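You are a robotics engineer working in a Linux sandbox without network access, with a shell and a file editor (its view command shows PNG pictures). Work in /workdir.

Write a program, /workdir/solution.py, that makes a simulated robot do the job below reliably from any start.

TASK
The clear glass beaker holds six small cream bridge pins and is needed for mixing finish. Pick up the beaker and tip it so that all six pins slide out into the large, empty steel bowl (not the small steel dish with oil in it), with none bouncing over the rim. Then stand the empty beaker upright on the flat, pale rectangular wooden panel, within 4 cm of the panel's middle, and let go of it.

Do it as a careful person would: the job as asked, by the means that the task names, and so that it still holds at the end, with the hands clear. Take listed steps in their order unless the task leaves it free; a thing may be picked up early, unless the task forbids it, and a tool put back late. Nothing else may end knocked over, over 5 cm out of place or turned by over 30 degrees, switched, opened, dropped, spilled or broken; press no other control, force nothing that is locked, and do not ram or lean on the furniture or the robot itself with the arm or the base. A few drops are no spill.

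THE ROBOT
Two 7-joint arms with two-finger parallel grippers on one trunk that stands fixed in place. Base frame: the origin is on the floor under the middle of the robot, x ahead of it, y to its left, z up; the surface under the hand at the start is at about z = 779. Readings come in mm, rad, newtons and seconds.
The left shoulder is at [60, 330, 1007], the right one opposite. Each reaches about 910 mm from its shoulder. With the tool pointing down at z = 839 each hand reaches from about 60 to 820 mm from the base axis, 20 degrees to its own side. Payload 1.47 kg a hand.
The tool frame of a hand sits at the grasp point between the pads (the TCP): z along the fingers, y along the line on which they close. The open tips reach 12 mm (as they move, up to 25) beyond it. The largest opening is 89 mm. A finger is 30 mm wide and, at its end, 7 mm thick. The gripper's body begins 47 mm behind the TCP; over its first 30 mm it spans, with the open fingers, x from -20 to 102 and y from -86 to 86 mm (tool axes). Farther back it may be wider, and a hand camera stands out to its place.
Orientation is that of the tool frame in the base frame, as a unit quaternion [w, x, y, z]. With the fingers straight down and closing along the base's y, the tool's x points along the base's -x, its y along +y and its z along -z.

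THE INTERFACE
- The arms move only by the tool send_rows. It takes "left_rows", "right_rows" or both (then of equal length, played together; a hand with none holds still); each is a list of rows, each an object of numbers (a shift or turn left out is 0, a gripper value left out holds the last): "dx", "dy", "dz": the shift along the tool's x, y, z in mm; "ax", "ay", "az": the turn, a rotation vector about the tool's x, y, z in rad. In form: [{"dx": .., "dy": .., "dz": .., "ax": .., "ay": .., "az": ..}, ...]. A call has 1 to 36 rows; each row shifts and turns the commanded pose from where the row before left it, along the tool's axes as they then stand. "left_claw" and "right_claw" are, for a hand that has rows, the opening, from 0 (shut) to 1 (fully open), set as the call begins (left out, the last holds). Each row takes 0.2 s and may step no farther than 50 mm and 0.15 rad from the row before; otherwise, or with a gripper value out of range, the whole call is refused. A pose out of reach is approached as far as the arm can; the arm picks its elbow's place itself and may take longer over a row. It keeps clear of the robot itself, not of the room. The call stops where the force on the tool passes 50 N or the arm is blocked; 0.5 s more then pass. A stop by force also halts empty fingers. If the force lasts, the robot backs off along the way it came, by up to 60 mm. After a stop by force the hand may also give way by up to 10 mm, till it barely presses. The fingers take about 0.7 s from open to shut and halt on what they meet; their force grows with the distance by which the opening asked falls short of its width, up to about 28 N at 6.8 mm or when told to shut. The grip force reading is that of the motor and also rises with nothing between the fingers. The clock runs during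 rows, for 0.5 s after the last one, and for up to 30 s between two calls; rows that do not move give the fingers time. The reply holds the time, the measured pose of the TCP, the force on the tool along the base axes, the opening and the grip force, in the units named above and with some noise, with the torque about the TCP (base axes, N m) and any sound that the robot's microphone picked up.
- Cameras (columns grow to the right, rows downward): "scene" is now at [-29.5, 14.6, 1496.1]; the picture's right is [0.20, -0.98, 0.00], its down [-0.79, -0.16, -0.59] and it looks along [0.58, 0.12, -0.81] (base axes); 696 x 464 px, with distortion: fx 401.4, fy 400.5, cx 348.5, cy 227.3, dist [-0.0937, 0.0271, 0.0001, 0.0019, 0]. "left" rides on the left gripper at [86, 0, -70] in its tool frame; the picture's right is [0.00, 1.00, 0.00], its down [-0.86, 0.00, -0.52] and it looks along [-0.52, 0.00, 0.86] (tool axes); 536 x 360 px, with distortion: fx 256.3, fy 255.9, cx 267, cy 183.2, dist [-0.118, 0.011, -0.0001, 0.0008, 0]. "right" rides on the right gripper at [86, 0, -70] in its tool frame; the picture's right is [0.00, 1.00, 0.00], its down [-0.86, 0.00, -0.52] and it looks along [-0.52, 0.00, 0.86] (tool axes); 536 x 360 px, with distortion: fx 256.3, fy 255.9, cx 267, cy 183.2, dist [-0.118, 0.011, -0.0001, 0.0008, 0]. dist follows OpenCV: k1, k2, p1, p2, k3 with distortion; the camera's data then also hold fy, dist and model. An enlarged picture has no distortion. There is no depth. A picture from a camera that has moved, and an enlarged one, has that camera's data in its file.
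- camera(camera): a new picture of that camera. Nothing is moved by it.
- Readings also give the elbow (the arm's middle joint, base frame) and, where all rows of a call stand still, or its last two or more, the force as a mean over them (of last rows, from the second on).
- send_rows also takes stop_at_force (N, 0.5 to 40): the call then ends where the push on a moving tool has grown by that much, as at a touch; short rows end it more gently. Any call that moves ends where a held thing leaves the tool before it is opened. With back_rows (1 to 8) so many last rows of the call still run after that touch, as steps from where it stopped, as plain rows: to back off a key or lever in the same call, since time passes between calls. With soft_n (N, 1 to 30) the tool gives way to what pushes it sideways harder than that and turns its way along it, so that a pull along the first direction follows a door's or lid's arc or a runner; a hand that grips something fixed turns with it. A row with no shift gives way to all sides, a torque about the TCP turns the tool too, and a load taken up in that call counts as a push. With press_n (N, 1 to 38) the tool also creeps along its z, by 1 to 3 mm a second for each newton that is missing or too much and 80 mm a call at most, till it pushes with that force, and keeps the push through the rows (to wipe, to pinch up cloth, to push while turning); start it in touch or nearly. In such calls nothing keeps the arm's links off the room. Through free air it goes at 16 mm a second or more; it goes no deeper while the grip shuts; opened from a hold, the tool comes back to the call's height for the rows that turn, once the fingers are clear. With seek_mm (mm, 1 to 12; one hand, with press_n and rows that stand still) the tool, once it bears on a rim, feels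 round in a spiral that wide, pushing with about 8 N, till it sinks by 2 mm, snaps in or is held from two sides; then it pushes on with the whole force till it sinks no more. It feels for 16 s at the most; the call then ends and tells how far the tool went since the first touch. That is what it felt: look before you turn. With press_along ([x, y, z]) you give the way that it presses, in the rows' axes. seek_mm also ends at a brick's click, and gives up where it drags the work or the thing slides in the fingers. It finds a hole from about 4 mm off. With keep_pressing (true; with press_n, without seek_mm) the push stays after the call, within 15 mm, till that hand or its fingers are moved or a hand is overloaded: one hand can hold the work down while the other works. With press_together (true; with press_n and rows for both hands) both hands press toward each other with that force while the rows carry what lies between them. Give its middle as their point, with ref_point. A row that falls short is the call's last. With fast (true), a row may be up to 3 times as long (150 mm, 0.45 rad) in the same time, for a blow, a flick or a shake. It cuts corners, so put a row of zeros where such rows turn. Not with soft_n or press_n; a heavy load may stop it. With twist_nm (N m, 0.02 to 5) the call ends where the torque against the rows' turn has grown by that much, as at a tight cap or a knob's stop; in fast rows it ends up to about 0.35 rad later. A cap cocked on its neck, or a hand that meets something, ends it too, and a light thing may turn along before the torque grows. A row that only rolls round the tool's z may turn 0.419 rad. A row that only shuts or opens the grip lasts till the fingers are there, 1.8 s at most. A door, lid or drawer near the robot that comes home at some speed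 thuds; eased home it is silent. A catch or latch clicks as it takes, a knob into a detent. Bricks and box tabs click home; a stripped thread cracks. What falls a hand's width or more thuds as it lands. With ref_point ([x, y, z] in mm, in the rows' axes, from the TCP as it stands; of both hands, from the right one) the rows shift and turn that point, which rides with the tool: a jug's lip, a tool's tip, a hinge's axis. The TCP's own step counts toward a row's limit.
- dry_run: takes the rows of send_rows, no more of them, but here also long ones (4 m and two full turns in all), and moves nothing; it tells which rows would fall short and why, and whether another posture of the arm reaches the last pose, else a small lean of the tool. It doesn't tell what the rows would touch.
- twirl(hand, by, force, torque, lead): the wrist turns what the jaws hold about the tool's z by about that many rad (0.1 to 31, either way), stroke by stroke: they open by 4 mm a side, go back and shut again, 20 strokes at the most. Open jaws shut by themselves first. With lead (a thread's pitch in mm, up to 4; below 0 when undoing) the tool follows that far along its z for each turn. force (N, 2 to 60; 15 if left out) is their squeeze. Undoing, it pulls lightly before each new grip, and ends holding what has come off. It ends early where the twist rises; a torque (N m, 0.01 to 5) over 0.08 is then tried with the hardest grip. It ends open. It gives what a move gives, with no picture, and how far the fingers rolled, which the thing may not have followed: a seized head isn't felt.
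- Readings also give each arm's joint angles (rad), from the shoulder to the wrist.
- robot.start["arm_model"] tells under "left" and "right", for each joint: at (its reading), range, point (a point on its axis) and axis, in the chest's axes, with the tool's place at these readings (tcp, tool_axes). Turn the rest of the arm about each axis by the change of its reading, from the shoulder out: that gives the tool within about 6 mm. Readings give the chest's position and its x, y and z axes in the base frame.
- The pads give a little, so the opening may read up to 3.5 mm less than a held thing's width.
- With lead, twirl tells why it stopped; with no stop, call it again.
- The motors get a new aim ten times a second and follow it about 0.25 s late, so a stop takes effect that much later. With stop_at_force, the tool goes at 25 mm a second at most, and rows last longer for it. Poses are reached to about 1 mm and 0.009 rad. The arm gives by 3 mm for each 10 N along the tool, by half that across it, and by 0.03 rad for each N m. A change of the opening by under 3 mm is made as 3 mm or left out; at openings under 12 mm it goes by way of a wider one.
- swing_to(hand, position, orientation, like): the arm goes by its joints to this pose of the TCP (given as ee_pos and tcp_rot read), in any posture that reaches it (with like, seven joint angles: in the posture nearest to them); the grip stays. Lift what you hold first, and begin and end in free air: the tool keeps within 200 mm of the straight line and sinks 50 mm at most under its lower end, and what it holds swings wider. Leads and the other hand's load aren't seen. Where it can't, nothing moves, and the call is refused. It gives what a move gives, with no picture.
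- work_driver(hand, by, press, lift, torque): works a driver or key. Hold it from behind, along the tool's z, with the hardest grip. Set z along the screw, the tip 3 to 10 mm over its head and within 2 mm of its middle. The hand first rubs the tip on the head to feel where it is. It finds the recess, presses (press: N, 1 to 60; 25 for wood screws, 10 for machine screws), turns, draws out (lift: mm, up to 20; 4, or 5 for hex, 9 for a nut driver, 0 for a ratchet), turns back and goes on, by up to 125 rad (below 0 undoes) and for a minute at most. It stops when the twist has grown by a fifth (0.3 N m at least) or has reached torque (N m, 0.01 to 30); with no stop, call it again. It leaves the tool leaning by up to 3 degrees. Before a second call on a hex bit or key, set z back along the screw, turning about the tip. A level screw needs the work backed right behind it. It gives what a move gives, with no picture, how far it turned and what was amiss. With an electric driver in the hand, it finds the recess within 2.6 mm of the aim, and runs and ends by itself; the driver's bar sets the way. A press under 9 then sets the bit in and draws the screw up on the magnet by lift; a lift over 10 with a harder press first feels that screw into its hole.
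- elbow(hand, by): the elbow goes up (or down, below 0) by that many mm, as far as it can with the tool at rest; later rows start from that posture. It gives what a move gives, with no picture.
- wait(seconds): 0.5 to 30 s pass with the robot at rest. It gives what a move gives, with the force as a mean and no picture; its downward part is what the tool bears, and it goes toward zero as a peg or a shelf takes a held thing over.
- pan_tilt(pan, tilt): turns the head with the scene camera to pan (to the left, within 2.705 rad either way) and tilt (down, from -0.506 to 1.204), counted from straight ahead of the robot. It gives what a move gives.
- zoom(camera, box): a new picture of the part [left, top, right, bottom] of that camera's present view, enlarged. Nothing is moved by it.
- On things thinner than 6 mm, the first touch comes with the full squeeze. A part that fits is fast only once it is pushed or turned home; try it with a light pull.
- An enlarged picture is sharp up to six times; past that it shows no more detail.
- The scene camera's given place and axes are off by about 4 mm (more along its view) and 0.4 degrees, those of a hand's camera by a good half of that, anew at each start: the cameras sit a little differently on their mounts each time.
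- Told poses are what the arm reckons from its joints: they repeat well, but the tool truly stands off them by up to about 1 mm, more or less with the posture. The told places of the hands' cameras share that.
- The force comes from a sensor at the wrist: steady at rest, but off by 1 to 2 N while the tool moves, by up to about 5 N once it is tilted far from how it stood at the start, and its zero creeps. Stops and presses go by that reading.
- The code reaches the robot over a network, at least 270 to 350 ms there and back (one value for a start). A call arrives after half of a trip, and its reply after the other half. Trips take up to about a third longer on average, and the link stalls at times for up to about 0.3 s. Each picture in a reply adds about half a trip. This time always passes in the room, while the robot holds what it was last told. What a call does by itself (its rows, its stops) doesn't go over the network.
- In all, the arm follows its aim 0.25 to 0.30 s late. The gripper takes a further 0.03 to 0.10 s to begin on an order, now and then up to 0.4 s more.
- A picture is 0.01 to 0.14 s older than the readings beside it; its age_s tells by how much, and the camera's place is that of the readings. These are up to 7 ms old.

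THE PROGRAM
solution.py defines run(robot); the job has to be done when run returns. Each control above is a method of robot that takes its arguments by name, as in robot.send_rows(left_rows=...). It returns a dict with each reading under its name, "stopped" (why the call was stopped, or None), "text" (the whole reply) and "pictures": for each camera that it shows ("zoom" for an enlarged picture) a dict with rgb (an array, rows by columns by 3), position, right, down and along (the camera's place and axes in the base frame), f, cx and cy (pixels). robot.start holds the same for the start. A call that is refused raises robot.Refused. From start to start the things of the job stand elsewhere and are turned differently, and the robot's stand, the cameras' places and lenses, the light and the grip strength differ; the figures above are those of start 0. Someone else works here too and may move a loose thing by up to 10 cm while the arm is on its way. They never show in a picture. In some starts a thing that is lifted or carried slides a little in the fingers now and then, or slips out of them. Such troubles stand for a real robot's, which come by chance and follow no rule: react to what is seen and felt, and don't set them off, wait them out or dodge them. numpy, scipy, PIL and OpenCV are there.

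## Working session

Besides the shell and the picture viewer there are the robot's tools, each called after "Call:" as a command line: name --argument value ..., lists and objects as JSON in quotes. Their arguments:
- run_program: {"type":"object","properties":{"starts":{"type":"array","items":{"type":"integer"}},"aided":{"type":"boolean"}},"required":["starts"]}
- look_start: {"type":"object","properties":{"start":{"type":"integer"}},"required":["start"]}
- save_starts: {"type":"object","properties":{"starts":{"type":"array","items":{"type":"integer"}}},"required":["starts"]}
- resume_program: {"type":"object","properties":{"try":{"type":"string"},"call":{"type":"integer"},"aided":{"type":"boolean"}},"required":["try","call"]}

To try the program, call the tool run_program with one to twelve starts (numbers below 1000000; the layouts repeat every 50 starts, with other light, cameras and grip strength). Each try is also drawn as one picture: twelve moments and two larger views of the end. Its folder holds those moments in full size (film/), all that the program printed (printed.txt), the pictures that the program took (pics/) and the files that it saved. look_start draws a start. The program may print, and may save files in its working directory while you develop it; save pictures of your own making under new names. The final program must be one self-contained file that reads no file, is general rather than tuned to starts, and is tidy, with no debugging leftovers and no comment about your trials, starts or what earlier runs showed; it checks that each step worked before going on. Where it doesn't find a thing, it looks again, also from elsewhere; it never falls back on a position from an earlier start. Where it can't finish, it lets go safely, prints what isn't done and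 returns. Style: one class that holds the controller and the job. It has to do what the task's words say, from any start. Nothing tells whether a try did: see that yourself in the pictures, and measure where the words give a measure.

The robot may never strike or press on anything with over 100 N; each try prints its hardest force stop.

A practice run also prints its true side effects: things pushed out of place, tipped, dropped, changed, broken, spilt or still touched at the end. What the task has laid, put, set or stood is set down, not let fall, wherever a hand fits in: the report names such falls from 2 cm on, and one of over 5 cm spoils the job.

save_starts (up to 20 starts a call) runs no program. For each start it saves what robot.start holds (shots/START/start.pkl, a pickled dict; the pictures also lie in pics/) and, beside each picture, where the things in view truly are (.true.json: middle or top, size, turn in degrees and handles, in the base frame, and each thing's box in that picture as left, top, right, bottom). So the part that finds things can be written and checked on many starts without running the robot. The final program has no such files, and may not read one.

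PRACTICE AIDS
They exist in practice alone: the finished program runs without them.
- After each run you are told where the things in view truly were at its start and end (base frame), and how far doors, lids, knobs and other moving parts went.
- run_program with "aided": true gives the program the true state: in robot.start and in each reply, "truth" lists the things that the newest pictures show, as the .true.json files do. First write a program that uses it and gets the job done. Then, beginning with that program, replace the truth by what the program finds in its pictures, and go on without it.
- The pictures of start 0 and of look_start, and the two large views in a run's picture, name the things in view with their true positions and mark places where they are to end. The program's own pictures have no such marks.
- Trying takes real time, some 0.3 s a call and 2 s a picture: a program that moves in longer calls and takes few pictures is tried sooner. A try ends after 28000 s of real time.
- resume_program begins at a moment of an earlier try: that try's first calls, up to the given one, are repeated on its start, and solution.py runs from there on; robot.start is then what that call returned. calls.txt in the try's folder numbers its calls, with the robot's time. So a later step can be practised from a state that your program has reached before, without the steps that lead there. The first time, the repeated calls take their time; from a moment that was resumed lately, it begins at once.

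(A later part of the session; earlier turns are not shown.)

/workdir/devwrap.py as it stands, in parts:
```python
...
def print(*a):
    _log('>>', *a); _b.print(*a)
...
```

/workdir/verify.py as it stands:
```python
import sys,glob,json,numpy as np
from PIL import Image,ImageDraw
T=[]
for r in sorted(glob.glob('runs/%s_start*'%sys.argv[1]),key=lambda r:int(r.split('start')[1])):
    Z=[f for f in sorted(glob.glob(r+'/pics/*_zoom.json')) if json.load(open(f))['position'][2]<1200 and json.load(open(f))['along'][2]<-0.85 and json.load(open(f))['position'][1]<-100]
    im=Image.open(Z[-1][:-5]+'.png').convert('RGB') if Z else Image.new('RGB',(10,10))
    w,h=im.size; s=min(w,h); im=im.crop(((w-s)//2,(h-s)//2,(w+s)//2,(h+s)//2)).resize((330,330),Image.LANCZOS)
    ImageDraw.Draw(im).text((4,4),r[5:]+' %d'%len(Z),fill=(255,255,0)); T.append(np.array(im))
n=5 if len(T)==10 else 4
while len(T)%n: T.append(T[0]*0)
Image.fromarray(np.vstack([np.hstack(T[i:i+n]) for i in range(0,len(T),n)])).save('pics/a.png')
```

Call:
run_program --starts '[318048,828978,82895,382951,510191,439553,754831,439685,218329,9113,253268,292038]'

```text
start 318048: the program ran to its end; ended at 120 s after 62 calls; force stops 0; side effects: none; picture: runs/024_start318048/film.png
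truly, at the start (base frame, mm): mixing beaker middle [495.0, 72.0, 827.0], turned -90.0 degrees; steel parts dish middle [773.0, -215.0, 800.0], turned 50.0 degrees; spruce panel middle [417.0, 448.0, 785.0], turned -13.0 degrees
truly, at the end (base frame, mm): mixing beaker middle [416.0, 452.0, 839.0], turned -87.0 degrees; steel parts dish middle [773.0, -215.0, 800.0], turned 50.0 degrees; spruce panel middle [417.0, 448.0, 785.0], turned -13.0 degrees; spare rosewood fretboard middle [635.0, 160.0, 783.0], turned -90.0 degrees; polishing cloth middle [753.0, 478.0, 782.0], its own corners [[660.0, 575.0, 784.0], [654.0, 390.0, 782.0], [840.0, 384.0, 783.0], [846.0, 568.0, 782.0]], 100% lying open; black jack wire middle [651.0, 659.0, 802.0]; output jack middle [670.0, 650.0, 801.0], turned -80.0 degrees; white jack wire middle [689.0, 641.0, 802.0]; jack soldering jig middle [670.0, 650.0, 789.0], turned -80.0 degrees
truly, parts that move: bench scale tare button slides from 0 (shut) to 2 (open) mm: -0 at the start, -0 to -0 on the way, -0 at the end; vice jaw slides from 0 (shut) to 80 (open) mm: -0 at the start, -0 to -0 on the way, -0 at the end; second right small parts cabinet drawer slides from 0 (shut) to 125 (open) mm: 0 at the start, 0 to 0 on the way, 0 at the end; third right small parts cabinet drawer slides from 0 (shut) to 125 (open) mm: 0 at the start, 0 to 0 on the way, 0 at the end; vice screw bar turns from 0 (shut) to 200 (open) degrees: -0 at the start, -0 to -0 on the way, -0 at the end; top third small parts cabinet drawer slides from 0 (shut) to 125 (open) mm: 0 at the start, 0 to 0 on the way, 0 at the end; top right small parts cabinet drawer slides from 0 (shut) to 125 (open) mm: 0 at the start, 0 to 0 on the way, 0 at the end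; bottom right small parts cabinet drawer slides from 0 (shut) to 125 (open) mm: 0 at the start, 0 to 0 on the way, 0 at the end
Done: the pins lie in the bowl and the beaker stands on the panel.

start 828978: the program ran to its end; ended at 119 s after 59 calls; force stops 0; side effects: none; picture: runs/024_start828978/film.png
truly, at the start (base frame, mm): mixing beaker middle [495.0, 22.0, 827.0], turned -90.0 degrees; steel parts dish middle [683.0, -234.0, 800.0], turned 52.0 degrees; spruce panel middle [482.0, 370.0, 785.0], turned -138.0 degrees
truly, at the end (base frame, mm): mixing beaker middle [488.0, 373.0, 839.0], turned -101.0 degrees; steel parts dish middle [683.0, -234.0, 800.0], turned 52.0 degrees; spruce panel middle [482.0, 370.0, 785.0], turned -138.0 degrees; spare rosewood fretboard middle [635.0, 110.0, 783.0], turned -90.0 degrees; polishing cloth middle [753.0, 428.0, 782.0], its own corners [[660.0, 525.0, 784.0], [654.0, 341.0, 782.0], [840.0, 334.0, 783.0], [845.0, 518.0, 782.0]], 100% lying open; black jack wire middle [651.0, 609.0, 802.0]; output jack middle [670.0, 600.0, 801.0], turned -80.0 degrees; white jack wire middle [689.0, 591.0, 802.0]; jack soldering jig middle [670.0, 600.0, 789.0], turned -80.0 degrees; bone saddle blank middle [673.0, -10.0, 781.0], turned -90.0 degrees; bone saddle blank middle [687.0, -13.0, 781.0], turned -90.0 degrees; felt waxing pad middle [860.0, 290.0, 805.0], turned -90.0 degrees
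truly, parts that move: bench scale tare button slides from 0 (shut) to 2 (open) mm: -0 at the start, -0 to -0 on the way, -0 at the end; vice jaw slides from 0 (shut) to 80 (open) mm: -0 at the start, -0 to -0 on the way, -0 at the end; second right small parts cabinet drawer slides from 0 (shut) to 125 (open) mm: 0 at the start, 0 to 0 on the way, 0 at the end; vice screw bar turns from 0 (shut) to 200 (open) degrees: -0 at the start, -0 to -0 on the way, -0 at the end; top right small parts cabinet drawer slides from 0 (shut) to 125 (open) mm: 0 at the start, 0 to 0 on the way, 0 at the end; third right small parts cabinet drawer slides from 0 (shut) to 125 (open) mm: 0 at the start, 0 to 0 on the way, 0 at the end; spare tuning machine key turns from 0 (shut) to 360 (open) degrees: 0 at the start, 0 to 0 on the way, 0 at the end; spare tuning machine key turns from 0 (shut) to 360 (open) degrees: -0 at the start, -0 to -0 on the way, -0 at the end
Done: the pins lie in the bowl and the beaker stands on the panel.

start 82895: the program ran to its end; ended at 114 s after 57 calls; force stops 0; side effects: none; picture: runs/024_start82895/film.png
truly, at the start (base frame, mm): mixing beaker middle [445.0, 72.0, 827.0], turned -90.0 degrees; steel parts dish middle [708.0, -182.0, 800.0], turned -106.0 degrees; spruce panel middle [378.0, 198.0, 785.0], turned -166.0 degrees
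truly, at the end (base frame, mm): mixing beaker middle [381.0, 194.0, 839.0], turned -101.0 degrees; steel parts dish middle [708.0, -182.0, 800.0], turned -106.0 degrees; spruce panel middle [378.0, 198.0, 785.0], turned -166.0 degrees; spare rosewood fretboard middle [585.0, 160.0, 783.0], turned -90.0 degrees; bone saddle blank middle [623.0, 40.0, 781.0], turned -90.0 degrees; bone saddle blank middle [637.0, 37.0, 781.0], turned -90.0 degrees; bone saddle blank middle [650.0, 34.0, 781.0], turned -90.0 degrees; oil dish middle [715.0, 50.0, 791.0], turned -90.0 degrees
truly, parts that move: bench scale tare button slides from 0 (shut) to 2 (open) mm: -0 at the start, -0 to -0 on the way, -0 at the end; vice jaw slides from 0 (shut) to 80 (open) mm: -0 at the start, -0 to -0 on the way, -0 at the end; second right small parts cabinet drawer slides from 0 (shut) to 125 (open) mm: 0 at the start, 0 to 0 on the way, 0 at the end; top right small parts cabinet drawer slides from 0 (shut) to 125 (open) mm: 0 at the start, 0 to 0 on the way, 0 at the end; third right small parts cabinet drawer slides from 0 (shut) to 125 (open) mm: 0 at the start, 0 to 0 on the way, 0 at the end; vice screw bar turns from 0 (shut) to 200 (open) degrees: -0 at the start, -0 to -0 on the way, -0 at the end; third third small parts cabinet drawer slides from 0 (shut) to 125 (open) mm: 0 at the start, 0 to 0 on the way, 0 at the end; second third small parts cabinet drawer slides from 0 (shut) to 125 (open) mm: 0 at the start, 0 to 0 on the way, 0 at the end
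Done: the pins lie in the bowl and the beaker stands on the panel.

start 382951: the program ran to its end; ended at 121 s after 59 calls; force stops 0; side effects: none; picture: runs/024_start382951/film.png
truly, at the start (base frame, mm): mixing beaker middle [495.0, -28.0, 827.0], turned -90.0 degrees; steel parts dish middle [673.0, -296.0, 800.0], turned 36.0 degrees; spruce panel middle [416.0, 203.0, 785.0], turned -12.0 degrees
truly, at the end (base frame, mm): mixing beaker middle [416.0, 198.0, 839.0], turned -90.0 degrees; steel parts dish middle [673.0, -296.0, 800.0], turned 36.0 degrees; spruce panel middle [416.0, 203.0, 785.0], turned -12.0 degrees; spare rosewood fretboard middle [635.0, 60.0, 783.0], turned -90.0 degrees; bone saddle blank middle [673.0, -60.0, 781.0], turned -90.0 degrees; bone saddle blank middle [687.0, -63.0, 781.0], turned -90.0 degrees; bone saddle blank middle [700.0, -66.0, 781.0], turned -90.0 degrees; oil dish middle [765.0, -50.0, 791.0], turned -90.0 degrees
truly, parts that move: bench scale tare button slides from 0 (shut) to 2 (open) mm: -0 at the start, -0 to -0 on the way, -0 at the end; vice jaw slides from 0 (shut) to 80 (open) mm: -0 at the start, -0 to -0 on the way, -0 at the end; vice screw bar turns from 0 (shut) to 200 (open) degrees: -0 at the start, -0 to -0 on the way, -0 at the end; top right small parts cabinet drawer slides from 0 (shut) to 125 (open) mm: 0 at the start, 0 to 0 on the way, 0 at the end; second right small parts cabinet drawer slides from 0 (shut) to 125 (open) mm: 0 at the start, 0 to 0 on the way, 0 at the end
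Done: the pins lie in the bowl and the beaker stands on the panel.

start 510191: the program ran to its end; ended at 121 s after 62 calls; force stops 0; side effects: none; picture: runs/024_start510191/film.png
truly, at the start (base frame, mm): mixing beaker middle [545.0, 72.0, 827.0], turned -90.0 degrees; steel parts dish middle [678.0, -197.0, 800.0], turned -56.0 degrees; spruce panel middle [488.0, 275.0, 785.0], turned -23.0 degrees
truly, at the end (base frame, mm): mixing beaker middle [485.0, 275.0, 839.0], turned -104.0 degrees; steel parts dish middle [678.0, -197.0, 800.0], turned -56.0 degrees; spruce panel middle [488.0, 275.0, 785.0], turned -23.0 degrees; spare rosewood fretboard middle [685.0, 160.0, 783.0], turned -90.0 degrees; bone saddle blank middle [723.0, 40.0, 781.0], turned -90.0 degrees; bone saddle blank middle [737.0, 37.0, 781.0], turned -90.0 degrees; bone saddle blank middle [750.0, 34.0, 781.0], turned -90.0 degrees; oil dish middle [815.0, 50.0, 791.0], turned -90.0 degrees
truly, parts that move: bench scale tare button slides from 0 (shut) to 2 (open) mm: -0 at the start, -0 to -0 on the way, -0 at the end; vice jaw slides from 0 (shut) to 80 (open) mm: -0 at the start, -0 to -0 on the way, -0 at the end; vice screw bar turns from 0 (shut) to 200 (open) degrees: -0 at the start, -0 to -0 on the way, -0 at the end; third right small parts cabinet drawer slides from 0 (shut) to 125 (open) mm: 0 at the start, 0 to 0 on the way, 0 at the end; top right small parts cabinet drawer slides from 0 (shut) to 125 (open) mm: 0 at the start, 0 to 0 on the way, 0 at the end; second right small parts cabinet drawer slides from 0 (shut) to 125 (open) mm: 0 at the start, 0 to 0 on the way, 0 at the end; second third small parts cabinet drawer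 slides from 0 (shut) to 125 (open) mm: 0 at the start, 0 to 0 on the way, 0 at the end
Done: the pins lie in the bowl and the beaker stands on the panel.

start 439553: the program ran to its end; ended at 182 s after 98 calls; force stops 0; side effects: none; picture: runs/024_start439553/film.png
truly, at the start (base frame, mm): mixing beaker middle [445.0, -28.0, 827.0], turned -90.0 degrees; steel parts dish middle [576.0, -269.0, 800.0], turned 71.0 degrees; spruce panel middle [428.0, 307.0, 785.0], turned -76.0 degrees
truly, at the end (base frame, mm): mixing beaker middle [431.0, 306.0, 839.0], turned -111.0 degrees; steel parts dish middle [576.0, -269.0, 800.0], turned 71.0 degrees; bridge pin middle [552.0, -273.0, 796.0], turned 97.0 degrees; bridge pin middle [578.0, -258.0, 796.0], turned 62.0 degrees; bridge pin middle [558.0, -249.0, 796.0], turned -102.0 degrees; bridge pin middle [568.0, -249.0, 796.0], turned -123.0 degrees; spruce panel middle [428.0, 307.0, 785.0], turned -76.0 degrees; black jack wire middle [601.0, 559.0, 802.0]; output jack middle [620.0, 550.0, 801.0], turned -80.0 degrees; white jack wire middle [639.0, 541.0, 802.0]; jack soldering jig middle [620.0, 550.0, 789.0], turned -80.0 degrees; polishing cloth middle [703.0, 378.0, 782.0], its own corners [[610.0, 475.0, 784.0], [604.0, 290.0, 782.0], [790.0, 284.0, 783.0], [795.0, 468.0, 782.0]], 100% lying open; single coil pickup middle [724.0, 551.0, 787.0], turned -98.0 degrees; spare rosewood fretboard middle [585.0, 60.0, 783.0], turned -90.0 degrees; felt waxing pad middle [810.0, 240.0, 805.0], turned -90.0 degrees; shim bag middle [548.0, 738.0, 785.0], turned -78.0 degrees
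truly, parts that move: bench scale tare button slides from 0 (shut) to 2 (open) mm: -0 at the start, -0 to -0 on the way, -0 at the end; vice jaw slides from 0 (shut) to 80 (open) mm: -0 at the start, -0 to -0 on the way, -0 at the end; vice screw bar turns from 0 (shut) to 200 (open) degrees: -0 at the start, -0 to -0 on the way, -0 at the end; spare tuning machine key turns from 0 (shut) to 360 (open) degrees: 0 at the start, 0 to 0 on the way, 0 at the end
Setback: the right arm cannot reach the panel.
Setback: the hand did not get through.
Done: the pins lie in the bowl and the beaker stands on the panel.

start 754831: the program ran to its end; ended at 115 s after 58 calls; force stops 0; side effects: none; picture: runs/024_start754831/film.png
truly, at the start (base frame, mm): mixing beaker middle [495.0, 72.0, 827.0], turned -90.0 degrees; steel parts dish middle [801.0, -233.0, 800.0], turned -179.0 degrees; spruce panel middle [497.0, 231.0, 785.0], turned -93.0 degrees; spare rosewood fretboard middle [635.0, 160.0, 783.0], turned -90.0 degrees
truly, at the end (base frame, mm): mixing beaker middle [500.0, 229.0, 839.0], turned -101.0 degrees; steel parts dish middle [801.0, -233.0, 800.0], turned -179.0 degrees; spruce panel middle [497.0, 231.0, 785.0], turned -93.0 degrees; spare rosewood fretboard middle [635.0, 160.0, 783.0], turned -90.0 degrees; bone saddle blank middle [673.0, 40.0, 781.0], turned -90.0 degrees; bone saddle blank middle [687.0, 37.0, 781.0], turned -90.0 degrees; bone saddle blank middle [700.0, 34.0, 781.0], turned -90.0 degrees; oil dish middle [765.0, 50.0, 791.0], turned -90.0 degrees; bench scale tare button middle [844.0, 130.0, 798.0], slid to -0.0 (shut 0.0, open 2.0); felt oiling pad middle [840.0, 60.0, 805.0], turned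 -90.0 degrees
truly, parts that move: bench scale tare button slides from 0 (shut) to 2 (open) mm: -0 at the start, -0 to -0 on the way, -0 at the end; vice jaw slides from 0 (shut) to 80 (open) mm: -0 at the start, -0 to -0 on the way, -0 at the end; second third small parts cabinet drawer slides from 0 (shut) to 125 (open) mm: 0 at the start, 0 to 0 on the way, 0 at the end; top third small parts cabinet drawer slides from 0 (shut) to 125 (open) mm: 0 at the start, 0 to 0 on the way, 0 at the end; second right small parts cabinet drawer slides from 0 (shut) to 125 (open) mm: 0 at the start, 0 to 0 on the way, 0 at the end; vice screw bar turns from 0 (shut) to 200 (open) degrees: -0 at the start, -0 to -0 on the way, -0 at the end; top right small parts cabinet drawer slides from 0 (shut) to 125 (open) mm: 0 at the start, 0 to 0 on the way, 0 at the end; third right small parts cabinet drawer slides from 0 (shut) to 125 (open) mm: 0 at the start, 0 to 0 on the way, 0 at the end
Done: the pins lie in the bowl and the beaker stands on the panel.

start 439685: the program ran to its end; ended at 121 s after 60 calls; force stops 0; side effects: none; picture: runs/024_start439685/film.png
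truly, at the start (base frame, mm): mixing beaker middle [495.0, -28.0, 827.0], turned -90.0 degrees; steel parts dish middle [631.0, -287.0, 800.0], turned 163.0 degrees; spruce panel middle [462.0, 161.0, 785.0], turned 130.0 degrees; spare rosewood fretboard middle [635.0, 60.0, 783.0], turned -90.0 degrees
truly, at the end (base frame, mm): mixing beaker middle [465.0, 160.0, 839.0], turned -84.0 degrees; steel parts dish middle [631.0, -287.0, 800.0], turned 163.0 degrees; spruce panel middle [462.0, 161.0, 785.0], turned 130.0 degrees; spare rosewood fretboard middle [635.0, 60.0, 783.0], turned -90.0 degrees; bone saddle blank middle [673.0, -60.0, 781.0], turned -90.0 degrees; bone saddle blank middle [686.0, -63.0, 781.0], turned -90.0 degrees; bone saddle blank middle [700.0, -66.0, 781.0], turned -90.0 degrees; oil dish middle [765.0, -50.0, 791.0], turned -90.0 degrees
truly, parts that move: bench scale tare button slides from 0 (shut) to 2 (open) mm: -0 at the start, -0 to -0 on the way, -0 at the end; vice jaw slides from 0 (shut) to 80 (open) mm: -0 at the start, -0 to -0 on the way, -0 at the end; vice screw bar turns from 0 (shut) to 200 (open) degrees: -0 at the start, -0 to -0 on the way, -0 at the end; top right small parts cabinet drawer slides from 0 (shut) to 125 (open) mm: 0 at the start, 0 to 0 on the way, 0 at the end
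Done: the pins lie in the bowl and the beaker stands on the panel.

start 218329: the program ran to its end; ended at 117 s after 58 calls; force stops 0; side effects: none; picture: runs/024_start218329/film.png
truly, at the start (base frame, mm): mixing beaker middle [545.0, 72.0, 827.0], turned -90.0 degrees; steel parts dish middle [769.0, -234.0, 800.0], turned -109.0 degrees; spruce panel middle [511.0, 236.0, 785.0], turned -103.0 degrees
truly, at the end (base frame, mm): mixing beaker middle [515.0, 238.0, 839.0], turned -99.0 degrees; steel parts dish middle [769.0, -234.0, 800.0], turned -109.0 degrees; spruce panel middle [511.0, 236.0, 785.0], turned -103.0 degrees; spare rosewood fretboard middle [685.0, 160.0, 783.0], turned -90.0 degrees; bone saddle blank middle [723.0, 40.0, 781.0], turned -90.0 degrees; bone saddle blank middle [737.0, 37.0, 781.0], turned -90.0 degrees; bone saddle blank middle [750.0, 34.0, 781.0], turned -90.0 degrees; oil dish middle [815.0, 50.0, 791.0], turned -90.0 degrees
truly, parts that move: bench scale tare button slides from 0 (shut) to 2 (open) mm: -0 at the start, -0 to -0 on the way, -0 at the end; vice jaw slides from 0 (shut) to 80 (open) mm: -0 at the start, -0 to -0 on the way, -0 at the end; second third small parts cabinet drawer slides from 0 (shut) to 125 (open) mm: 0 at the start, 0 to 0 on the way, 0 at the end; top third small parts cabinet drawer slides from 0 (shut) to 125 (open) mm: 0 at the start, 0 to 0 on the way, 0 at the end; vice screw bar turns from 0 (shut) to 200 (open) degrees: -0 at the start, -0 to -0 on the way, -0 at the end; second right small parts cabinet drawer slides from 0 (shut) to 125 (open) mm: 0 at the start, 0 to 0 on the way, 0 at the end; third right small parts cabinet drawer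 slides from 0 (shut) to 125 (open) mm: 0 at the start, 0 to 0 on the way, 0 at the end; top right small parts cabinet drawer slides from 0 (shut) to 125 (open) mm: 0 at the start, 0 to 0 on the way, 0 at the end
Done: the pins lie in the bowl and the beaker stands on the panel.

start 9113: the program ran to its end; ended at 197 s after 109 calls; force stops 0; side effects: none; picture: runs/024_start9113/film.png
truly, at the start (base frame, mm): mixing beaker middle [545.0, 22.0, 827.0], turned -90.0 degrees; steel parts dish middle [685.0, -290.0, 800.0], turned -143.0 degrees; spruce panel middle [463.0, 167.0, 785.0], turned -164.0 degrees
truly, at the end (base frame, mm): mixing beaker middle [463.0, 165.0, 839.0], turned -45.0 degrees; steel parts dish middle [685.0, -290.0, 800.0], turned -143.0 degrees; spruce panel middle [463.0, 167.0, 785.0], turned -164.0 degrees; spare rosewood fretboard middle [685.0, 110.0, 783.0], turned -90.0 degrees; bone saddle blank middle [723.0, -10.0, 781.0], turned -90.0 degrees; bone saddle blank middle [736.0, -13.0, 781.0], turned -90.0 degrees; bone saddle blank middle [750.0, -16.0, 781.0], turned -90.0 degrees; oil dish middle [815.0, 0.0, 791.0], turned -90.0 degrees
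truly, parts that move: bench scale tare button slides from 0 (shut) to 2 (open) mm: -0 at the start, -0 to -0 on the way, -0 at the end; vice jaw slides from 0 (shut) to 80 (open) mm: -0 at the start, -0 to -0 on the way, -0 at the end; vice screw bar turns from 0 (shut) to 200 (open) degrees: -0 at the start, -0 to -0 on the way, -0 at the end; top right small parts cabinet drawer slides from 0 (shut) to 125 (open) mm: 0 at the start, 0 to 0 on the way, 0 at the end; second right small parts cabinet drawer slides from 0 (shut) to 125 (open) mm: 0 at the start, 0 to 0 on the way, 0 at the end
Setback: the beaker has slid in the fingers.
Setback: the beaker has slipped out of the fingers.
Done: the pins lie in the bowl and the beaker stands on the panel.

start 253268: the program ran to its end; ended at 117 s after 57 calls; force stops 0; side effects: none; picture: runs/024_start253268/film.png
truly, at the start (base frame, mm): mixing beaker middle [495.0, -28.0, 827.0], turned -90.0 degrees; steel parts dish middle [654.0, -285.0, 800.0], turned -105.0 degrees; spruce panel middle [491.0, 144.0, 785.0], turned 76.0 degrees; spare rosewood fretboard middle [635.0, 60.0, 783.0], turned -90.0 degrees
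truly, at the end (base frame, mm): mixing beaker middle [493.0, 146.0, 839.0], turned -77.0 degrees; steel parts dish middle [654.0, -285.0, 800.0], turned -105.0 degrees; spruce panel middle [491.0, 144.0, 785.0], turned 76.0 degrees; spare rosewood fretboard middle [635.0, 60.0, 783.0], turned -90.0 degrees; bone saddle blank middle [673.0, -60.0, 781.0], turned -90.0 degrees; bone saddle blank middle [686.0, -63.0, 781.0], turned -90.0 degrees; bone saddle blank middle [700.0, -66.0, 781.0], turned -90.0 degrees; oil dish middle [765.0, -50.0, 791.0], turned -90.0 degrees; bench scale tare button middle [844.0, 30.0, 798.0], slid to -0.0 (shut 0.0, open 2.0); felt oiling pad middle [840.0, -40.0, 805.0], turned -90.0 degrees
truly, parts that move: bench scale tare button slides from 0 (shut) to 2 (open) mm: -0 at the start, -0 to -0 on the way, -0 at the end; vice jaw slides from 0 (shut) to 80 (open) mm: -0 at the start, -0 to -0 on the way, -0 at the end; vice screw bar turns from 0 (shut) to 200 (open) degrees: -0 at the start, -0 to -0 on the way, -0 at the end; second right small parts cabinet drawer slides from 0 (shut) to 125 (open) mm: 0 at the start, 0 to 0 on the way, 0 at the end; third right small parts cabinet drawer slides from 0 (shut) to 125 (open) mm: 0 at the start, 0 to 0 on the way, 0 at the end; top right small parts cabinet drawer slides from 0 (shut) to 125 (open) mm: 0 at the start, 0 to 0 on the way, 0 at the end
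Done: the pins lie in the bowl and the beaker stands on the panel.

start 292038: the program ran to its end; ended at 212 s after 119 calls; force stops 0; side effects: none; picture: runs/024_start292038/film.png
truly, at the start (base frame, mm): mixing beaker middle [395.0, -78.0, 827.0], turned -90.0 degrees; steel parts dish middle [691.0, -300.0, 800.0], turned -177.0 degrees; spruce panel middle [308.0, 181.0, 785.0], turned -64.0 degrees; spare rosewood fretboard middle [535.0, 10.0, 783.0], turned -90.0 degrees
truly, at the end (base frame, mm): mixing beaker middle [311.0, 183.0, 839.0], turned -91.0 degrees; steel parts dish middle [691.0, -300.0, 800.0], turned -177.0 degrees; spruce panel middle [308.0, 181.0, 785.0], turned -64.0 degrees; spare rosewood fretboard middle [535.0, 10.0, 783.0], turned -90.0 degrees; bone saddle blank middle [573.0, -110.0, 781.0], turned -90.0 degrees; bone saddle blank middle [586.0, -113.0, 781.0], turned -90.0 degrees; bone saddle blank middle [600.0, -116.0, 781.0], turned -90.0 degrees; polishing cloth middle [653.0, 328.0, 782.0], its own corners [[560.0, 425.0, 784.0], [554.0, 240.0, 782.0], [740.0, 234.0, 783.0], [745.0, 418.0, 782.0]], 100% lying open; oil dish middle [665.0, -100.0, 791.0], turned -90.0 degrees
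truly, parts that move: top left small parts cabinet drawer slides from 0 (shut) to 125 (open) mm: 0 at the start, 0 to 0 on the way, 0 at the end; bottom left small parts cabinet drawer slides from 0 (shut) to 125 (open) mm: 0 at the start, 0 to 0 on the way, 0 at the end; third left small parts cabinet drawer slides from 0 (shut) to 125 (open) mm: 0 at the start, 0 to 0 on the way, 0 at the end; top right small parts cabinet drawer slides from 0 (shut) to 125 (open) mm: 0 at the start, 0 to 0 on the way, 0 at the end; second right small parts cabinet drawer slides from 0 (shut) to 125 (open) mm: 0 at the start, 0 to 0 on the way, 0 at the end; third third small parts cabinet drawer slides from 0 (shut) to 125 (open) mm: 0 at the start, 0 to 0 on the way, 0 at the end; third right small parts cabinet drawer slides from 0 (shut) to 125 (open) mm: 0 at the start, 0 to 0 on the way, 0 at the end; second third small parts cabinet drawer slides from 0 (shut) to 125 (open) mm: 0 at the start, 0 to 0 on the way, 0 at the end
Setback: the beaker has slid in the fingers.
Setback: the beaker has slid in the fingers.
Done: the pins lie in the bowl and the beaker stands on the panel.
```

```bash
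cd /workdir && python3 verify.py 024; cat runs/024_start439553/calls.txt | tr '\n' ';' | cut -c1-2600; echo; cat runs/024_start9113/calls.txt | tr '\n' ';' | cut -c1-2800; ls runs/024_start439553
```

```text
1 1.0 s zoom;2 2.0 s zoom;3 4.5 s zoom;4 7.1 s send_rows;5 8.5 s pan_tilt;6 8.8 s camera;7 12.1 s swing_to;8 13.7 s send_rows;9 14.0 s camera;10 14.7 s camera;11 20.1 s send_rows;12 20.4 s camera;13 23.6 s send_rows;14 24.0 s camera;15 26.6 s send_rows;16 26.9 s camera;17 29.5 s send_rows;18 31.9 s send_rows;19 32.2 s camera;20 36.2 s send_rows;21 36.7 s camera;22 40.6 s send_rows;23 41.0 s camera;24 44.9 s send_rows;25 45.3 s camera;26 47.3 s camera;27 52.1 s send_rows;28 52.5 s camera;29 54.3 s camera;30 57.8 s send_rows;31 58.1 s camera;32 65.2 s send_rows;33 65.5 s camera;34 73.4 s send_rows;35 73.8 s camera;36 75.8 s camera;37 76.3 s zoom;38 79.7 s send_rows;39 80.0 s camera;40 83.8 s send_rows;41 84.2 s camera;42 87.9 s send_rows;43 88.2 s camera;44 90.2 s zoom;45 90.8 s camera;46 94.3 s send_rows;47 94.7 s camera;48 99.6 s send_rows;49 99.9 s camera;50 103.8 s send_rows;51 106.0 s send_rows;52 108.2 s send_rows;53 108.5 s zoom;54 109.0 s zoom;55 112.3 s swing_to;56 113.6 s pan_tilt;57 113.9 s camera;58 117.3 s swing_to;59 118.8 s send_rows;60 119.2 s camera;61 119.6 s camera;62 123.7 s send_rows;63 125.5 s send_rows;64 125.9 s zoom;65 126.4 s camera;66 126.9 s zoom;67 128.3 s send_rows;68 129.7 s pan_tilt;69 130.0 s camera;70 132.2 s swing_to;71 134.5 s send_rows;72 134.8 s camera;73 135.3 s camera;74 140.7 s send_rows;75 141.0 s camera;76 144.4 s send_rows;77 144.7 s camera;78 147.6 s send_rows;79 147.9 s camera;80 150.3 s send_rows;81 152.8 s send_rows;82 153.1 s camera;83 155.2 s zoom;84 157.6 s send_rows;85 157.9 s camera;86 161.5 s send_rows;87 161.8 s camera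;88 163.7 s zoom;89 165.4 s send_rows;90 165.7 s camera;91 170.7 s send_rows;92 171.0 s camera;93 174.8 s send_rows;94 177.1 s send_rows;95 178.2 s send_rows;96 178.6 s camera;97 181.3 s send_rows;98 181.6 s zoom;

1 0.9 s zoom;2 1.8 s zoom;3 4.3 s zoom;4 7.7 s send_rows;5 9.2 s pan_tilt;6 9.4 s camera;7 12.9 s swing_to;8 14.4 s send_rows;9 14.6 s camera;10 15.1 s camera;11 20.4 s send_rows;12 20.7 s camera;13 23.8 s send_rows;14 24.1 s camera;15 26.8 s send_rows;16 27.1 s camera;17 29.6 s send_rows;18 32.0 s send_rows;19 32.4 s camera;20 34.6 s camera;21 37.6 s send_rows;22 38.0 s camera;23 41.8 s send_rows;24 42.1 s camera;25 46.1 s send_rows;26 48.5 s send_rows;27 50.3 s send_rows;28 50.7 s zoom;29 51.1 s zoom;30 51.6 s zoom;31 53.7 s send_rows;32 55.0 s pan_tilt;33 55.3 s camera;34 57.0 s swing_to;35 58.5 s send_rows;36 58.8 s camera;37 59.2 s camera;38 64.6 s send_rows;39 64.9 s camera;40 68.1 s send_rows;41 68.4 s camera;42 70.9 s send_rows;43 71.2 s camera;44 73.7 s send_rows;45 76.2 s send_rows;46 76.5 s camera;47 80.6 s send_rows;48 83.0 s send_rows;49 84.7 s send_rows;50 85.9 s send_rows;51 86.2 s zoom;52 86.8 s zoom;53 87.3 s zoom;54 88.6 s send_rows;55 90.0 s pan_tilt;56 90.3 s camera;57 92.8 s swing_to;58 95.0 s send_rows;59 95.3 s camera;60 95.7 s camera;61 101.1 s send_rows;62 101.4 s camera;63 104.7 s send_rows;64 105.0 s camera;65 107.5 s send_rows;66 107.7 s camera;67 110.2 s send_rows;68 112.7 s send_rows;69 113.0 s camera;70 116.7 s send_rows;71 117.0 s camera;72 121.6 s send_rows;73 121.9 s camera;74 125.9 s send_rows;75 126.2 s camera;76 128.0 s camera;77 132.8 s send_rows;78 133.1 s camera;79 135.1 s camera;80 138.5 s send_rows;81 138.8 s camera;82 146.1 s send_rows;83 146.4 s camera;84 154.6 s send_rows;85 154.9 s camera;86 157.0 s camera;87 157.4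 s zoom;88 160.8 s send_rows;89 161.1 s camera;90 164.9 s send_rows;91 165.2 s camera;92 169.0 s send_rows;93 169.3 s camera;94 171.2 s zoom;95 173.3 s send_rows;96 173.6 s camera;97 177.0 s send_rows;98 177.3 s camera;99 179.3 s zoom;100 180.9 s send_rows;101 181.2 s camera;102 186.0 s send_rows;103 186.3 s camera;104 189.9 s send_rows;105 192.0 s send_rows;106 193.2 s send_rows;107 193.6 s camera;108 196.1 s send_rows;109 196.4 s zoom;
calls.txt
film
film.png
pics
printed.txt
solution.py
```

View /workdir/pics/a.png

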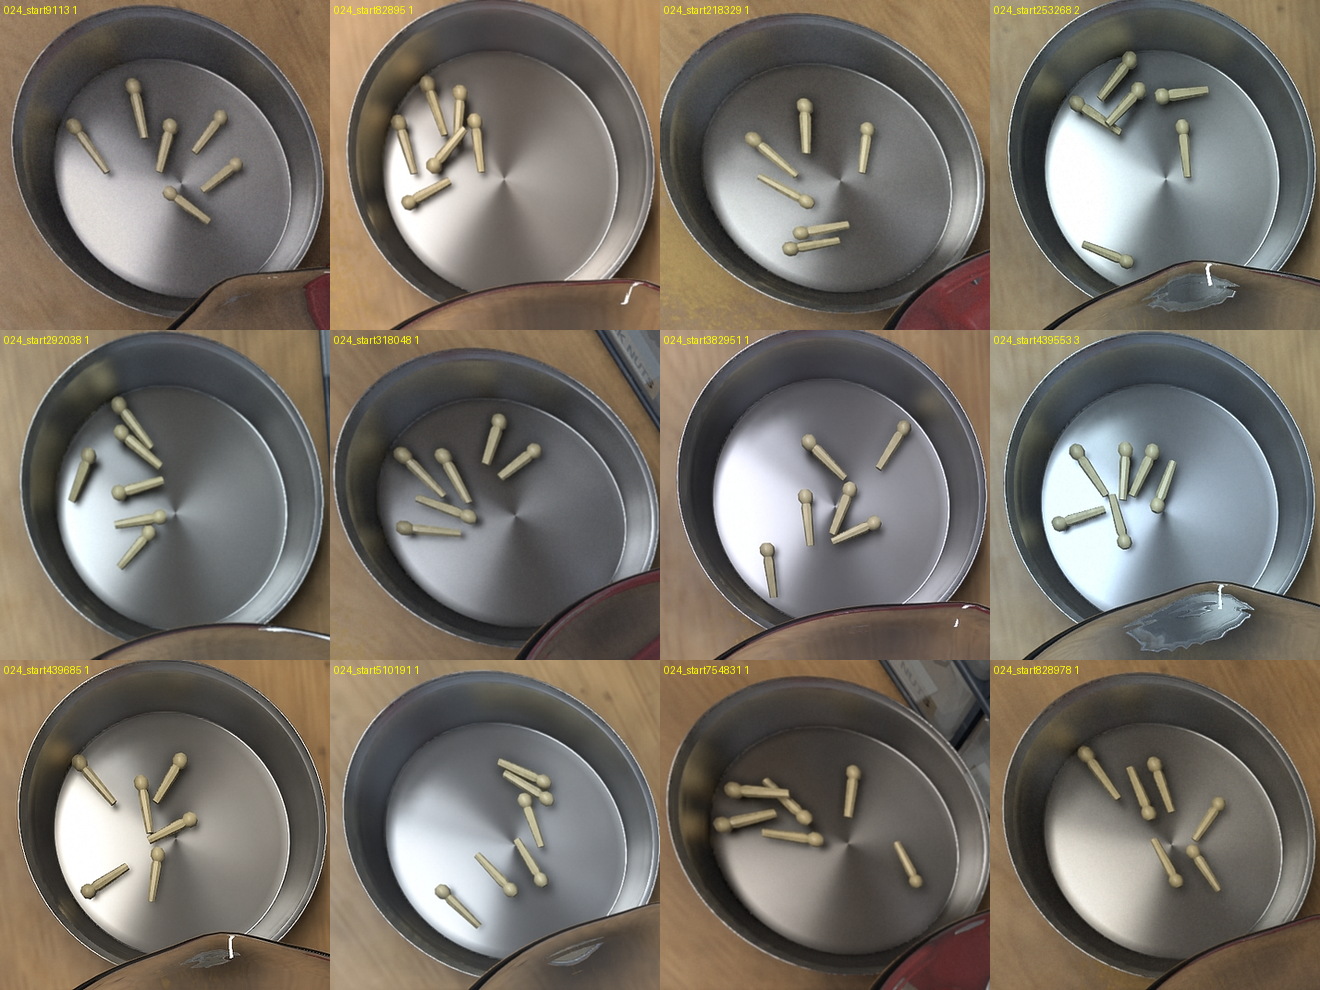

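View /workdir/runs/024_start439553/film.png

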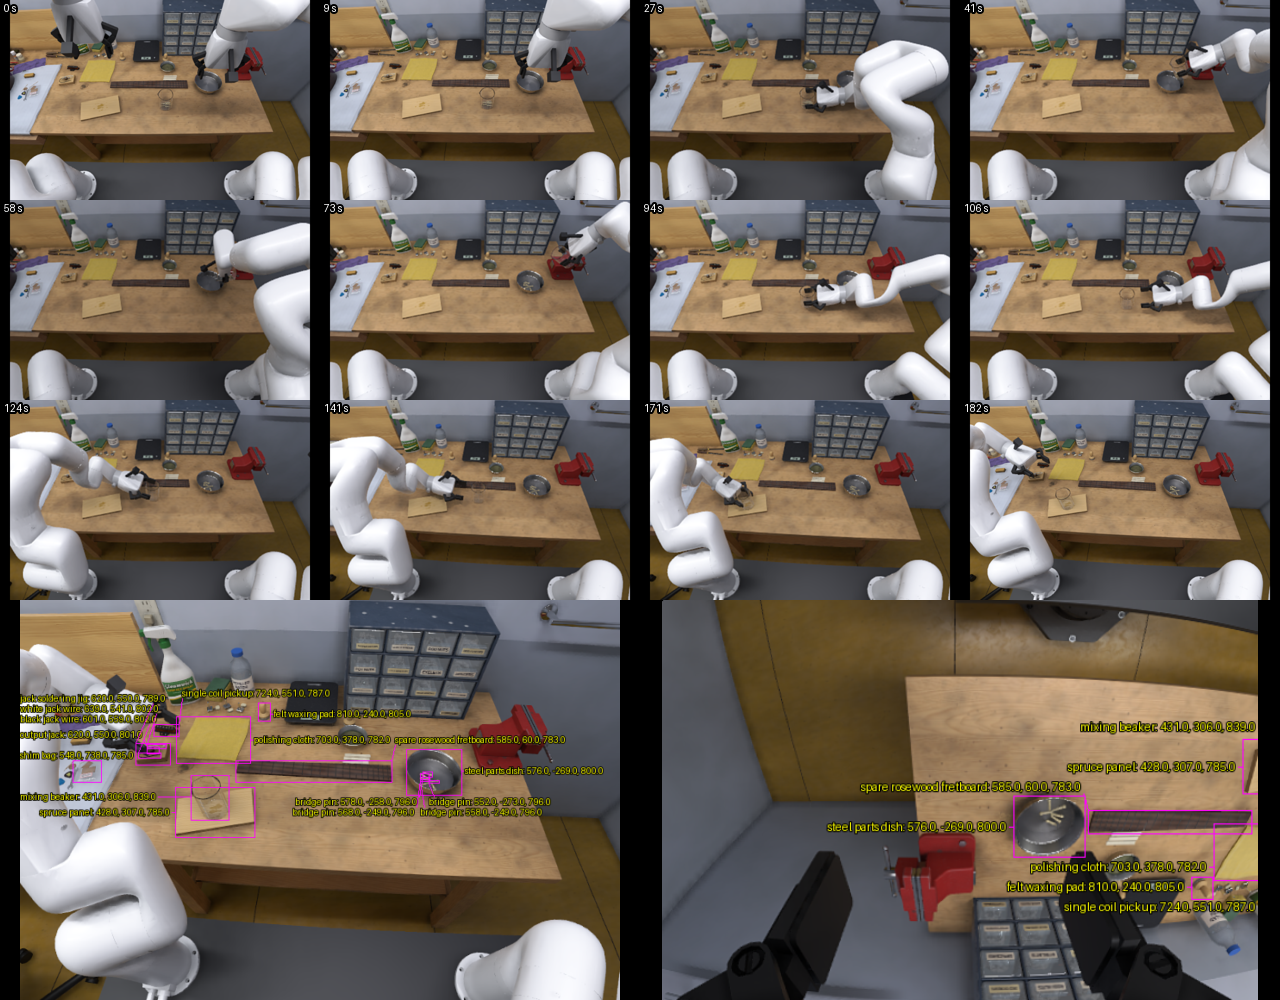

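View /workdir/runs/024_start9113/film.png

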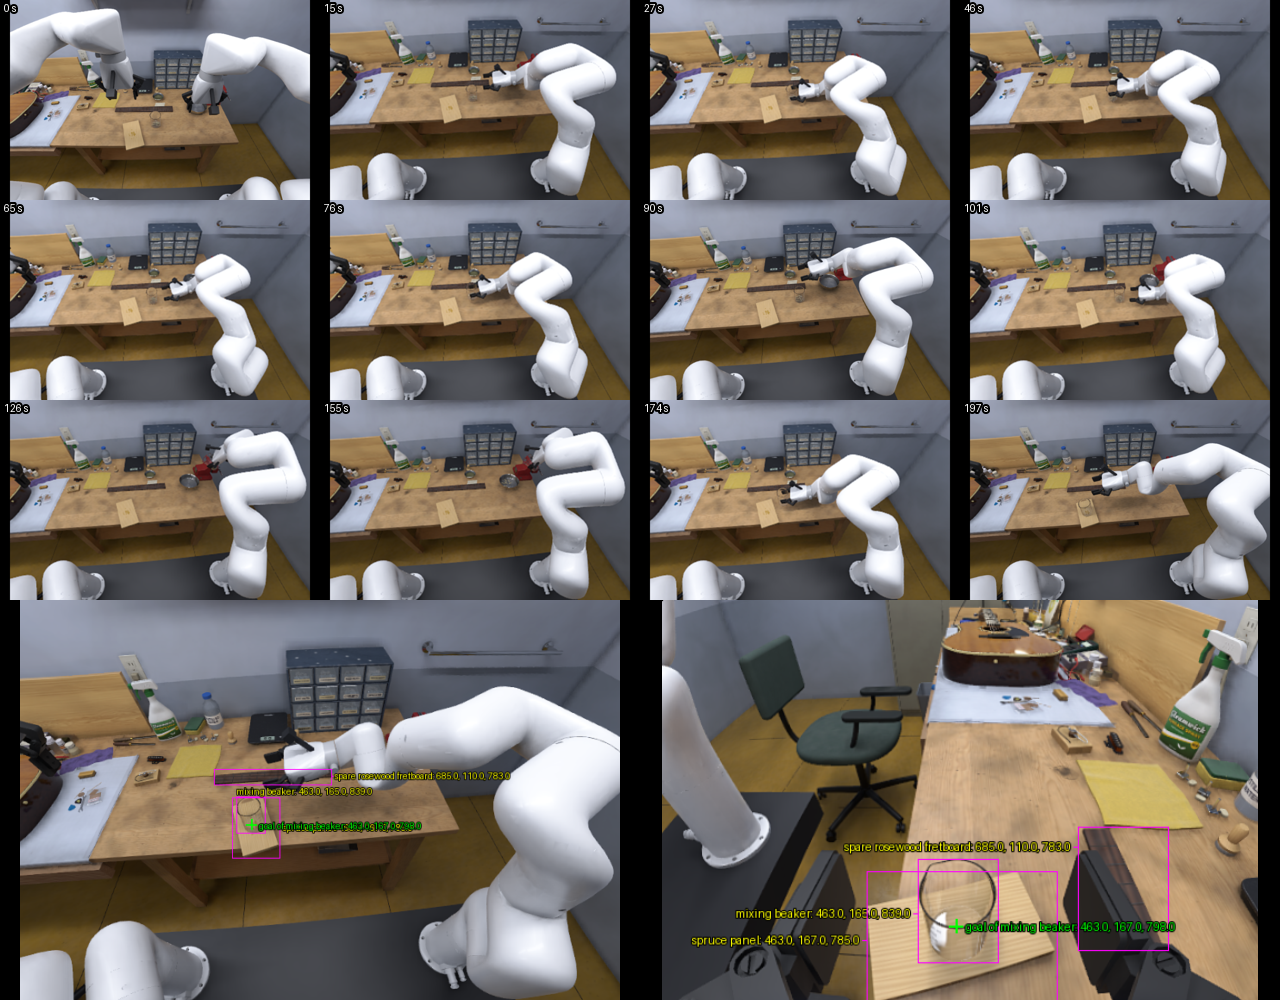

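```bash
cd /workdir && cat > solution.py <<'E'
def run(robot):
    s = robot.start
    print('STOPPED:', s.get('stopped'))
    print('\n'.join(l[:260] for l in s['text'].split('\n') if not l.startswith(('chest', 'head'))))
    r = robot.wait(seconds=1.0)
    print([(k, r[k]) for k in r if 'force' in k])
    for c in ('left', 'right', 'scene'):
        print(c, [(t['name'], t['centre'], t.get('tilt')) for t in robot.camera(camera=c).get('truth', []) if 'beaker' in t['name']])
E
```

```text
(no output)
```

Call:
resume_program --try "024_start439553" --call 62 --aided true

```text
start 439553: the program ran to its end; ended at 127 s after 4 calls; force stops 0; side effects: mixing beaker is still touched; picture: runs/025_start439553/film.png
truly, at the start (base frame, mm): mixing beaker middle [445.0, -28.0, 827.0], turned -90.0 degrees; steel parts dish middle [576.0, -269.0, 800.0], turned 71.0 degrees; spruce panel middle [428.0, 307.0, 785.0], turned -76.0 degrees
truly, at the end (base frame, mm): mixing beaker middle [494.0, 46.0, 827.0], turned -91.0 degrees; steel parts dish middle [576.0, -269.0, 800.0], turned 71.0 degrees; bridge pin middle [552.0, -273.0, 796.0], turned 97.0 degrees; bridge pin middle [532.0, -269.0, 796.0], turned 13.0 degrees; bridge pin middle [578.0, -258.0, 796.0], turned 62.0 degrees; bridge pin middle [558.0, -249.0, 796.0], turned -102.0 degrees; bridge pin middle [568.0, -249.0, 796.0], turned -123.0 degrees; spruce panel middle [428.0, 307.0, 785.0], turned -76.0 degrees; spare rosewood fretboard middle [585.0, 60.0, 783.0], turned -90.0 degrees; bone saddle blank middle [623.0, -60.0, 781.0], turned -90.0 degrees; bone saddle blank middle [636.0, -63.0, 781.0], turned -90.0 degrees; bone saddle blank middle [650.0,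 -66.0, 781.0], turned -90.0 degrees; oil dish middle [715.0, -50.0, 791.0], turned -90.0 degrees; bench scale tare button middle [794.0, 30.0, 798.0], slid to -0.0 (shut 0.0, open 2.0); felt oiling pad middle [790.0, -40.0, 805.0], turned -90.0 degrees; felt waxing pad middle [810.0, 240.0, 805.0], turned -90.0 degrees
truly, parts that move: bench scale tare button slides from 0 (shut) to 2 (open) mm: -0 at the start, -0 to -0 on the way, -0 at the end; vice jaw slides from 0 (shut) to 80 (open) mm: -0 at the start, -0 to -0 on the way, -0 at the end; vice screw bar turns from 0 (shut) to 200 (open) degrees: -0 at the start, -0 to -0 on the way, -0 at the end; top right small parts cabinet drawer slides from 0 (shut) to 125 (open) mm: 0 at the start, 0 to 0 on the way, 0 at the end; second right small parts cabinet drawer slides from 0 (shut) to 125 (open) mm: 0 at the start, 0 to 0 on the way, 0 at the end; top third small parts cabinet drawer slides from 0 (shut) to 125 (open) mm: 0 at the start, 0 to 0 on the way, 0 at the end; third right small parts cabinet drawer slides from 0 (shut) to 125 (open) mm: 0 at the start, 0 to 0 on the way, 0 at the end; second third small parts cabinet drawer slides from 0 (shut) to 125 (open) mm: 0 at the start, 0 to 0 on the way, 0 at the end
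STOPPED: stopped in row 14 (left hand): the force on the tool changed by as much as was asked; the commanded pose now lies on the row's line, as far along as the tool got
time: 123.7
left_ee_pos: [462.1, 50.6, 883.9]
left_tcp_rot: [-0.49, -0.485, 0.61, -0.39]
left_contact_force: [0.8, 0.2, -0.2]
left_wrist_torque: [-0.04, 0.02, -0.14]
left_opening: 88.8
left_finger_force: 0.0
left_joint angles: [0.077, 0.435, 0.044, 2.154, 1.354, 1.428, -2.585]
left_elbow: [230.0, 314.9, 1251.1]
right_ee_pos: [310.4, -460.1, 1226.9]
right_tcp_rot: [0.0, -0.001, 1.0, 0.002]
right_contact_force: [-0.3, 0.0, 0.0]
right_wrist_torque: [0.01, -0.06, 0.01]
right_opening: 88.8
right_finger_force: 0.1
right_joint angles: [1.04, -0.866, -0.611, 1.676, -0.548, 2.155, -2.855]
right_elbow: [-13.0, -514.0, 1230.1]
left joints allow a turn about the tool's z of: [0.349, -5.585]
stopped in row 14 (left hand): the force on the tool changed by as much as was asked; the commanded pose now lies on the row's line, as far along as the tool got
[('left_contact_force', [0.7, 0.2, 0.1]), ('left_mean force', [0.67, 0.27, 0.32]), ('left_finger_force', 0.1), ('right_contact_force', [-0.3, 0.0, 0.0]), ('right_mean force', [-0.26, -0.03, -0.02]), ('right_finger_force', 0.0)]
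left [('mixing beaker', [494.0, 46.0, 827.0], 0)]
right [('mixing beaker', [494.0, 46.0, 827.0], 0)]
scene [('mixing beaker', [494.0, 46.0, 827.0], 0)]
```

Call:
resume_program --try "024_start9113" --call 47 --aided true

```text
start 9113: the program ran to its end; ended at 84 s after 4 calls; force stops 0; side effects: none; picture: runs/026_start9113/film.png
truly, at the start (base frame, mm): mixing beaker middle [545.0, 22.0, 827.0], turned -90.0 degrees; steel parts dish middle [685.0, -290.0, 800.0], turned -143.0 degrees; spruce panel middle [463.0, 167.0, 785.0], turned -164.0 degrees
truly, at the end (base frame, mm): mixing beaker middle [560.0, -51.0, 827.0], turned -71.0 degrees; steel parts dish middle [685.0, -290.0, 800.0], turned -143.0 degrees; spruce panel middle [463.0, 167.0, 785.0], turned -164.0 degrees; bone saddle blank middle [723.0, -10.0, 781.0], turned -90.0 degrees; bone saddle blank middle [736.0, -13.0, 781.0], turned -90.0 degrees; bone saddle blank middle [750.0, -16.0, 781.0], turned -90.0 degrees; spare rosewood fretboard middle [685.0, 110.0, 783.0], turned -90.0 degrees; oil dish middle [815.0, 0.0, 791.0], turned -90.0 degrees; felt oiling pad middle [890.0, 10.0, 805.0], turned -90.0 degrees; bench scale tare button middle [894.0, 80.0, 798.0], slid to -0.0 (shut 0.0, open 2.0); lock washer bag middle [976.0, -121.0, 952.0], turned -90.0 degrees; tuner screw bag middle [977.0, -121.0, 876.0], turned -90.0 degrees; pot nut bag middle [977.0, -24.0, 950.0], turned -90.0 degrees; eyelet bag middle [977.0, -219.0, 949.0], turned -90.0 degrees; cover screw bag middle [978.0, -121.0, 1022.0], turned -90.0 degrees; pickguard screw bag middle [977.0, -24.0, 876.0], turned -90.0 degrees
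truly, parts that move: bench scale tare button slides from 0 (shut) to 2 (open) mm: -0 at the start, -0 to -0 on the way, -0 at the end
STOPPED: stopped in row 7 (right hand): the held thing left the tool; the commanded pose is now the measured one
time: 80.6
left_ee_pos: [309.5, 461.1, 1226.2]
left_tcp_rot: [0.0, 0.002, 1.0, 0.0]
left_contact_force: [0.3, -0.2, 0.1]
left_wrist_torque: [0.03, 0.04, 0.0]
left_opening: 88.8
left_finger_force: 0.1
left_joint angles: [1.089, -0.897, -0.607, 1.676, -0.576, 2.182, -2.82]
left_elbow: [-6.8, 523.0, 1223.0]
right_ee_pos: [575.3, -119.8, 921.0]
right_tcp_rot: [-0.464, 0.523, 0.575, 0.424]
right_contact_force: [0.7, 0.2, -0.4]
right_wrist_torque: [0.07, 0.04, 0.11]
right_opening: 0.0
right_finger_force: 20.7
right_joint angles: [0.569, 0.707, -0.773, 1.843, 1.63, 1.866, -2.44]
right_elbow: [264.0, -242.7, 1204.8]
right joints allow a turn about the tool's z of: [5.411, -0.524]
stopped in row 7 (right hand): the held thing left the tool; the commanded pose is now the measured one
[('left_contact_force', [0.1, -0.1, 0.3]), ('left_mean force', [0.1, -0.1, 0.24]), ('left_finger_force', 0.1), ('right_contact_force', [0.5, 0.3, -0.2]), ('right_mean force', [0.43, 0.2, -0.32]), ('right_finger_force', 20.9)]
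left [('mixing beaker', [560.0, -51.0, 827.0], 0)]
right [('mixing beaker', [560.0, -51.0, 827.0], 0)]
scene [('mixing beaker', [560.0, -51.0, 827.0], 0)]
```

```bash
cd /workdir && cp job.py solution.py && ls runs | tail -4
```

```text
024_start828978
024_start9113
025_start439553
026_start9113
```

```bash
cd /workdir && cat > solution.py <<'E'
def run(robot):
    s = robot.start
    print(s.get('left_ee_pos'), [(t['name'], t['centre'], t.get('tilt')) for t in s.get('truth', []) if 'beaker' in t['name']])
E
ls runs/024_start439553/pics | grep png | sed -n 60,90p | tr '\n' ' '
```

```text
(no output)
```

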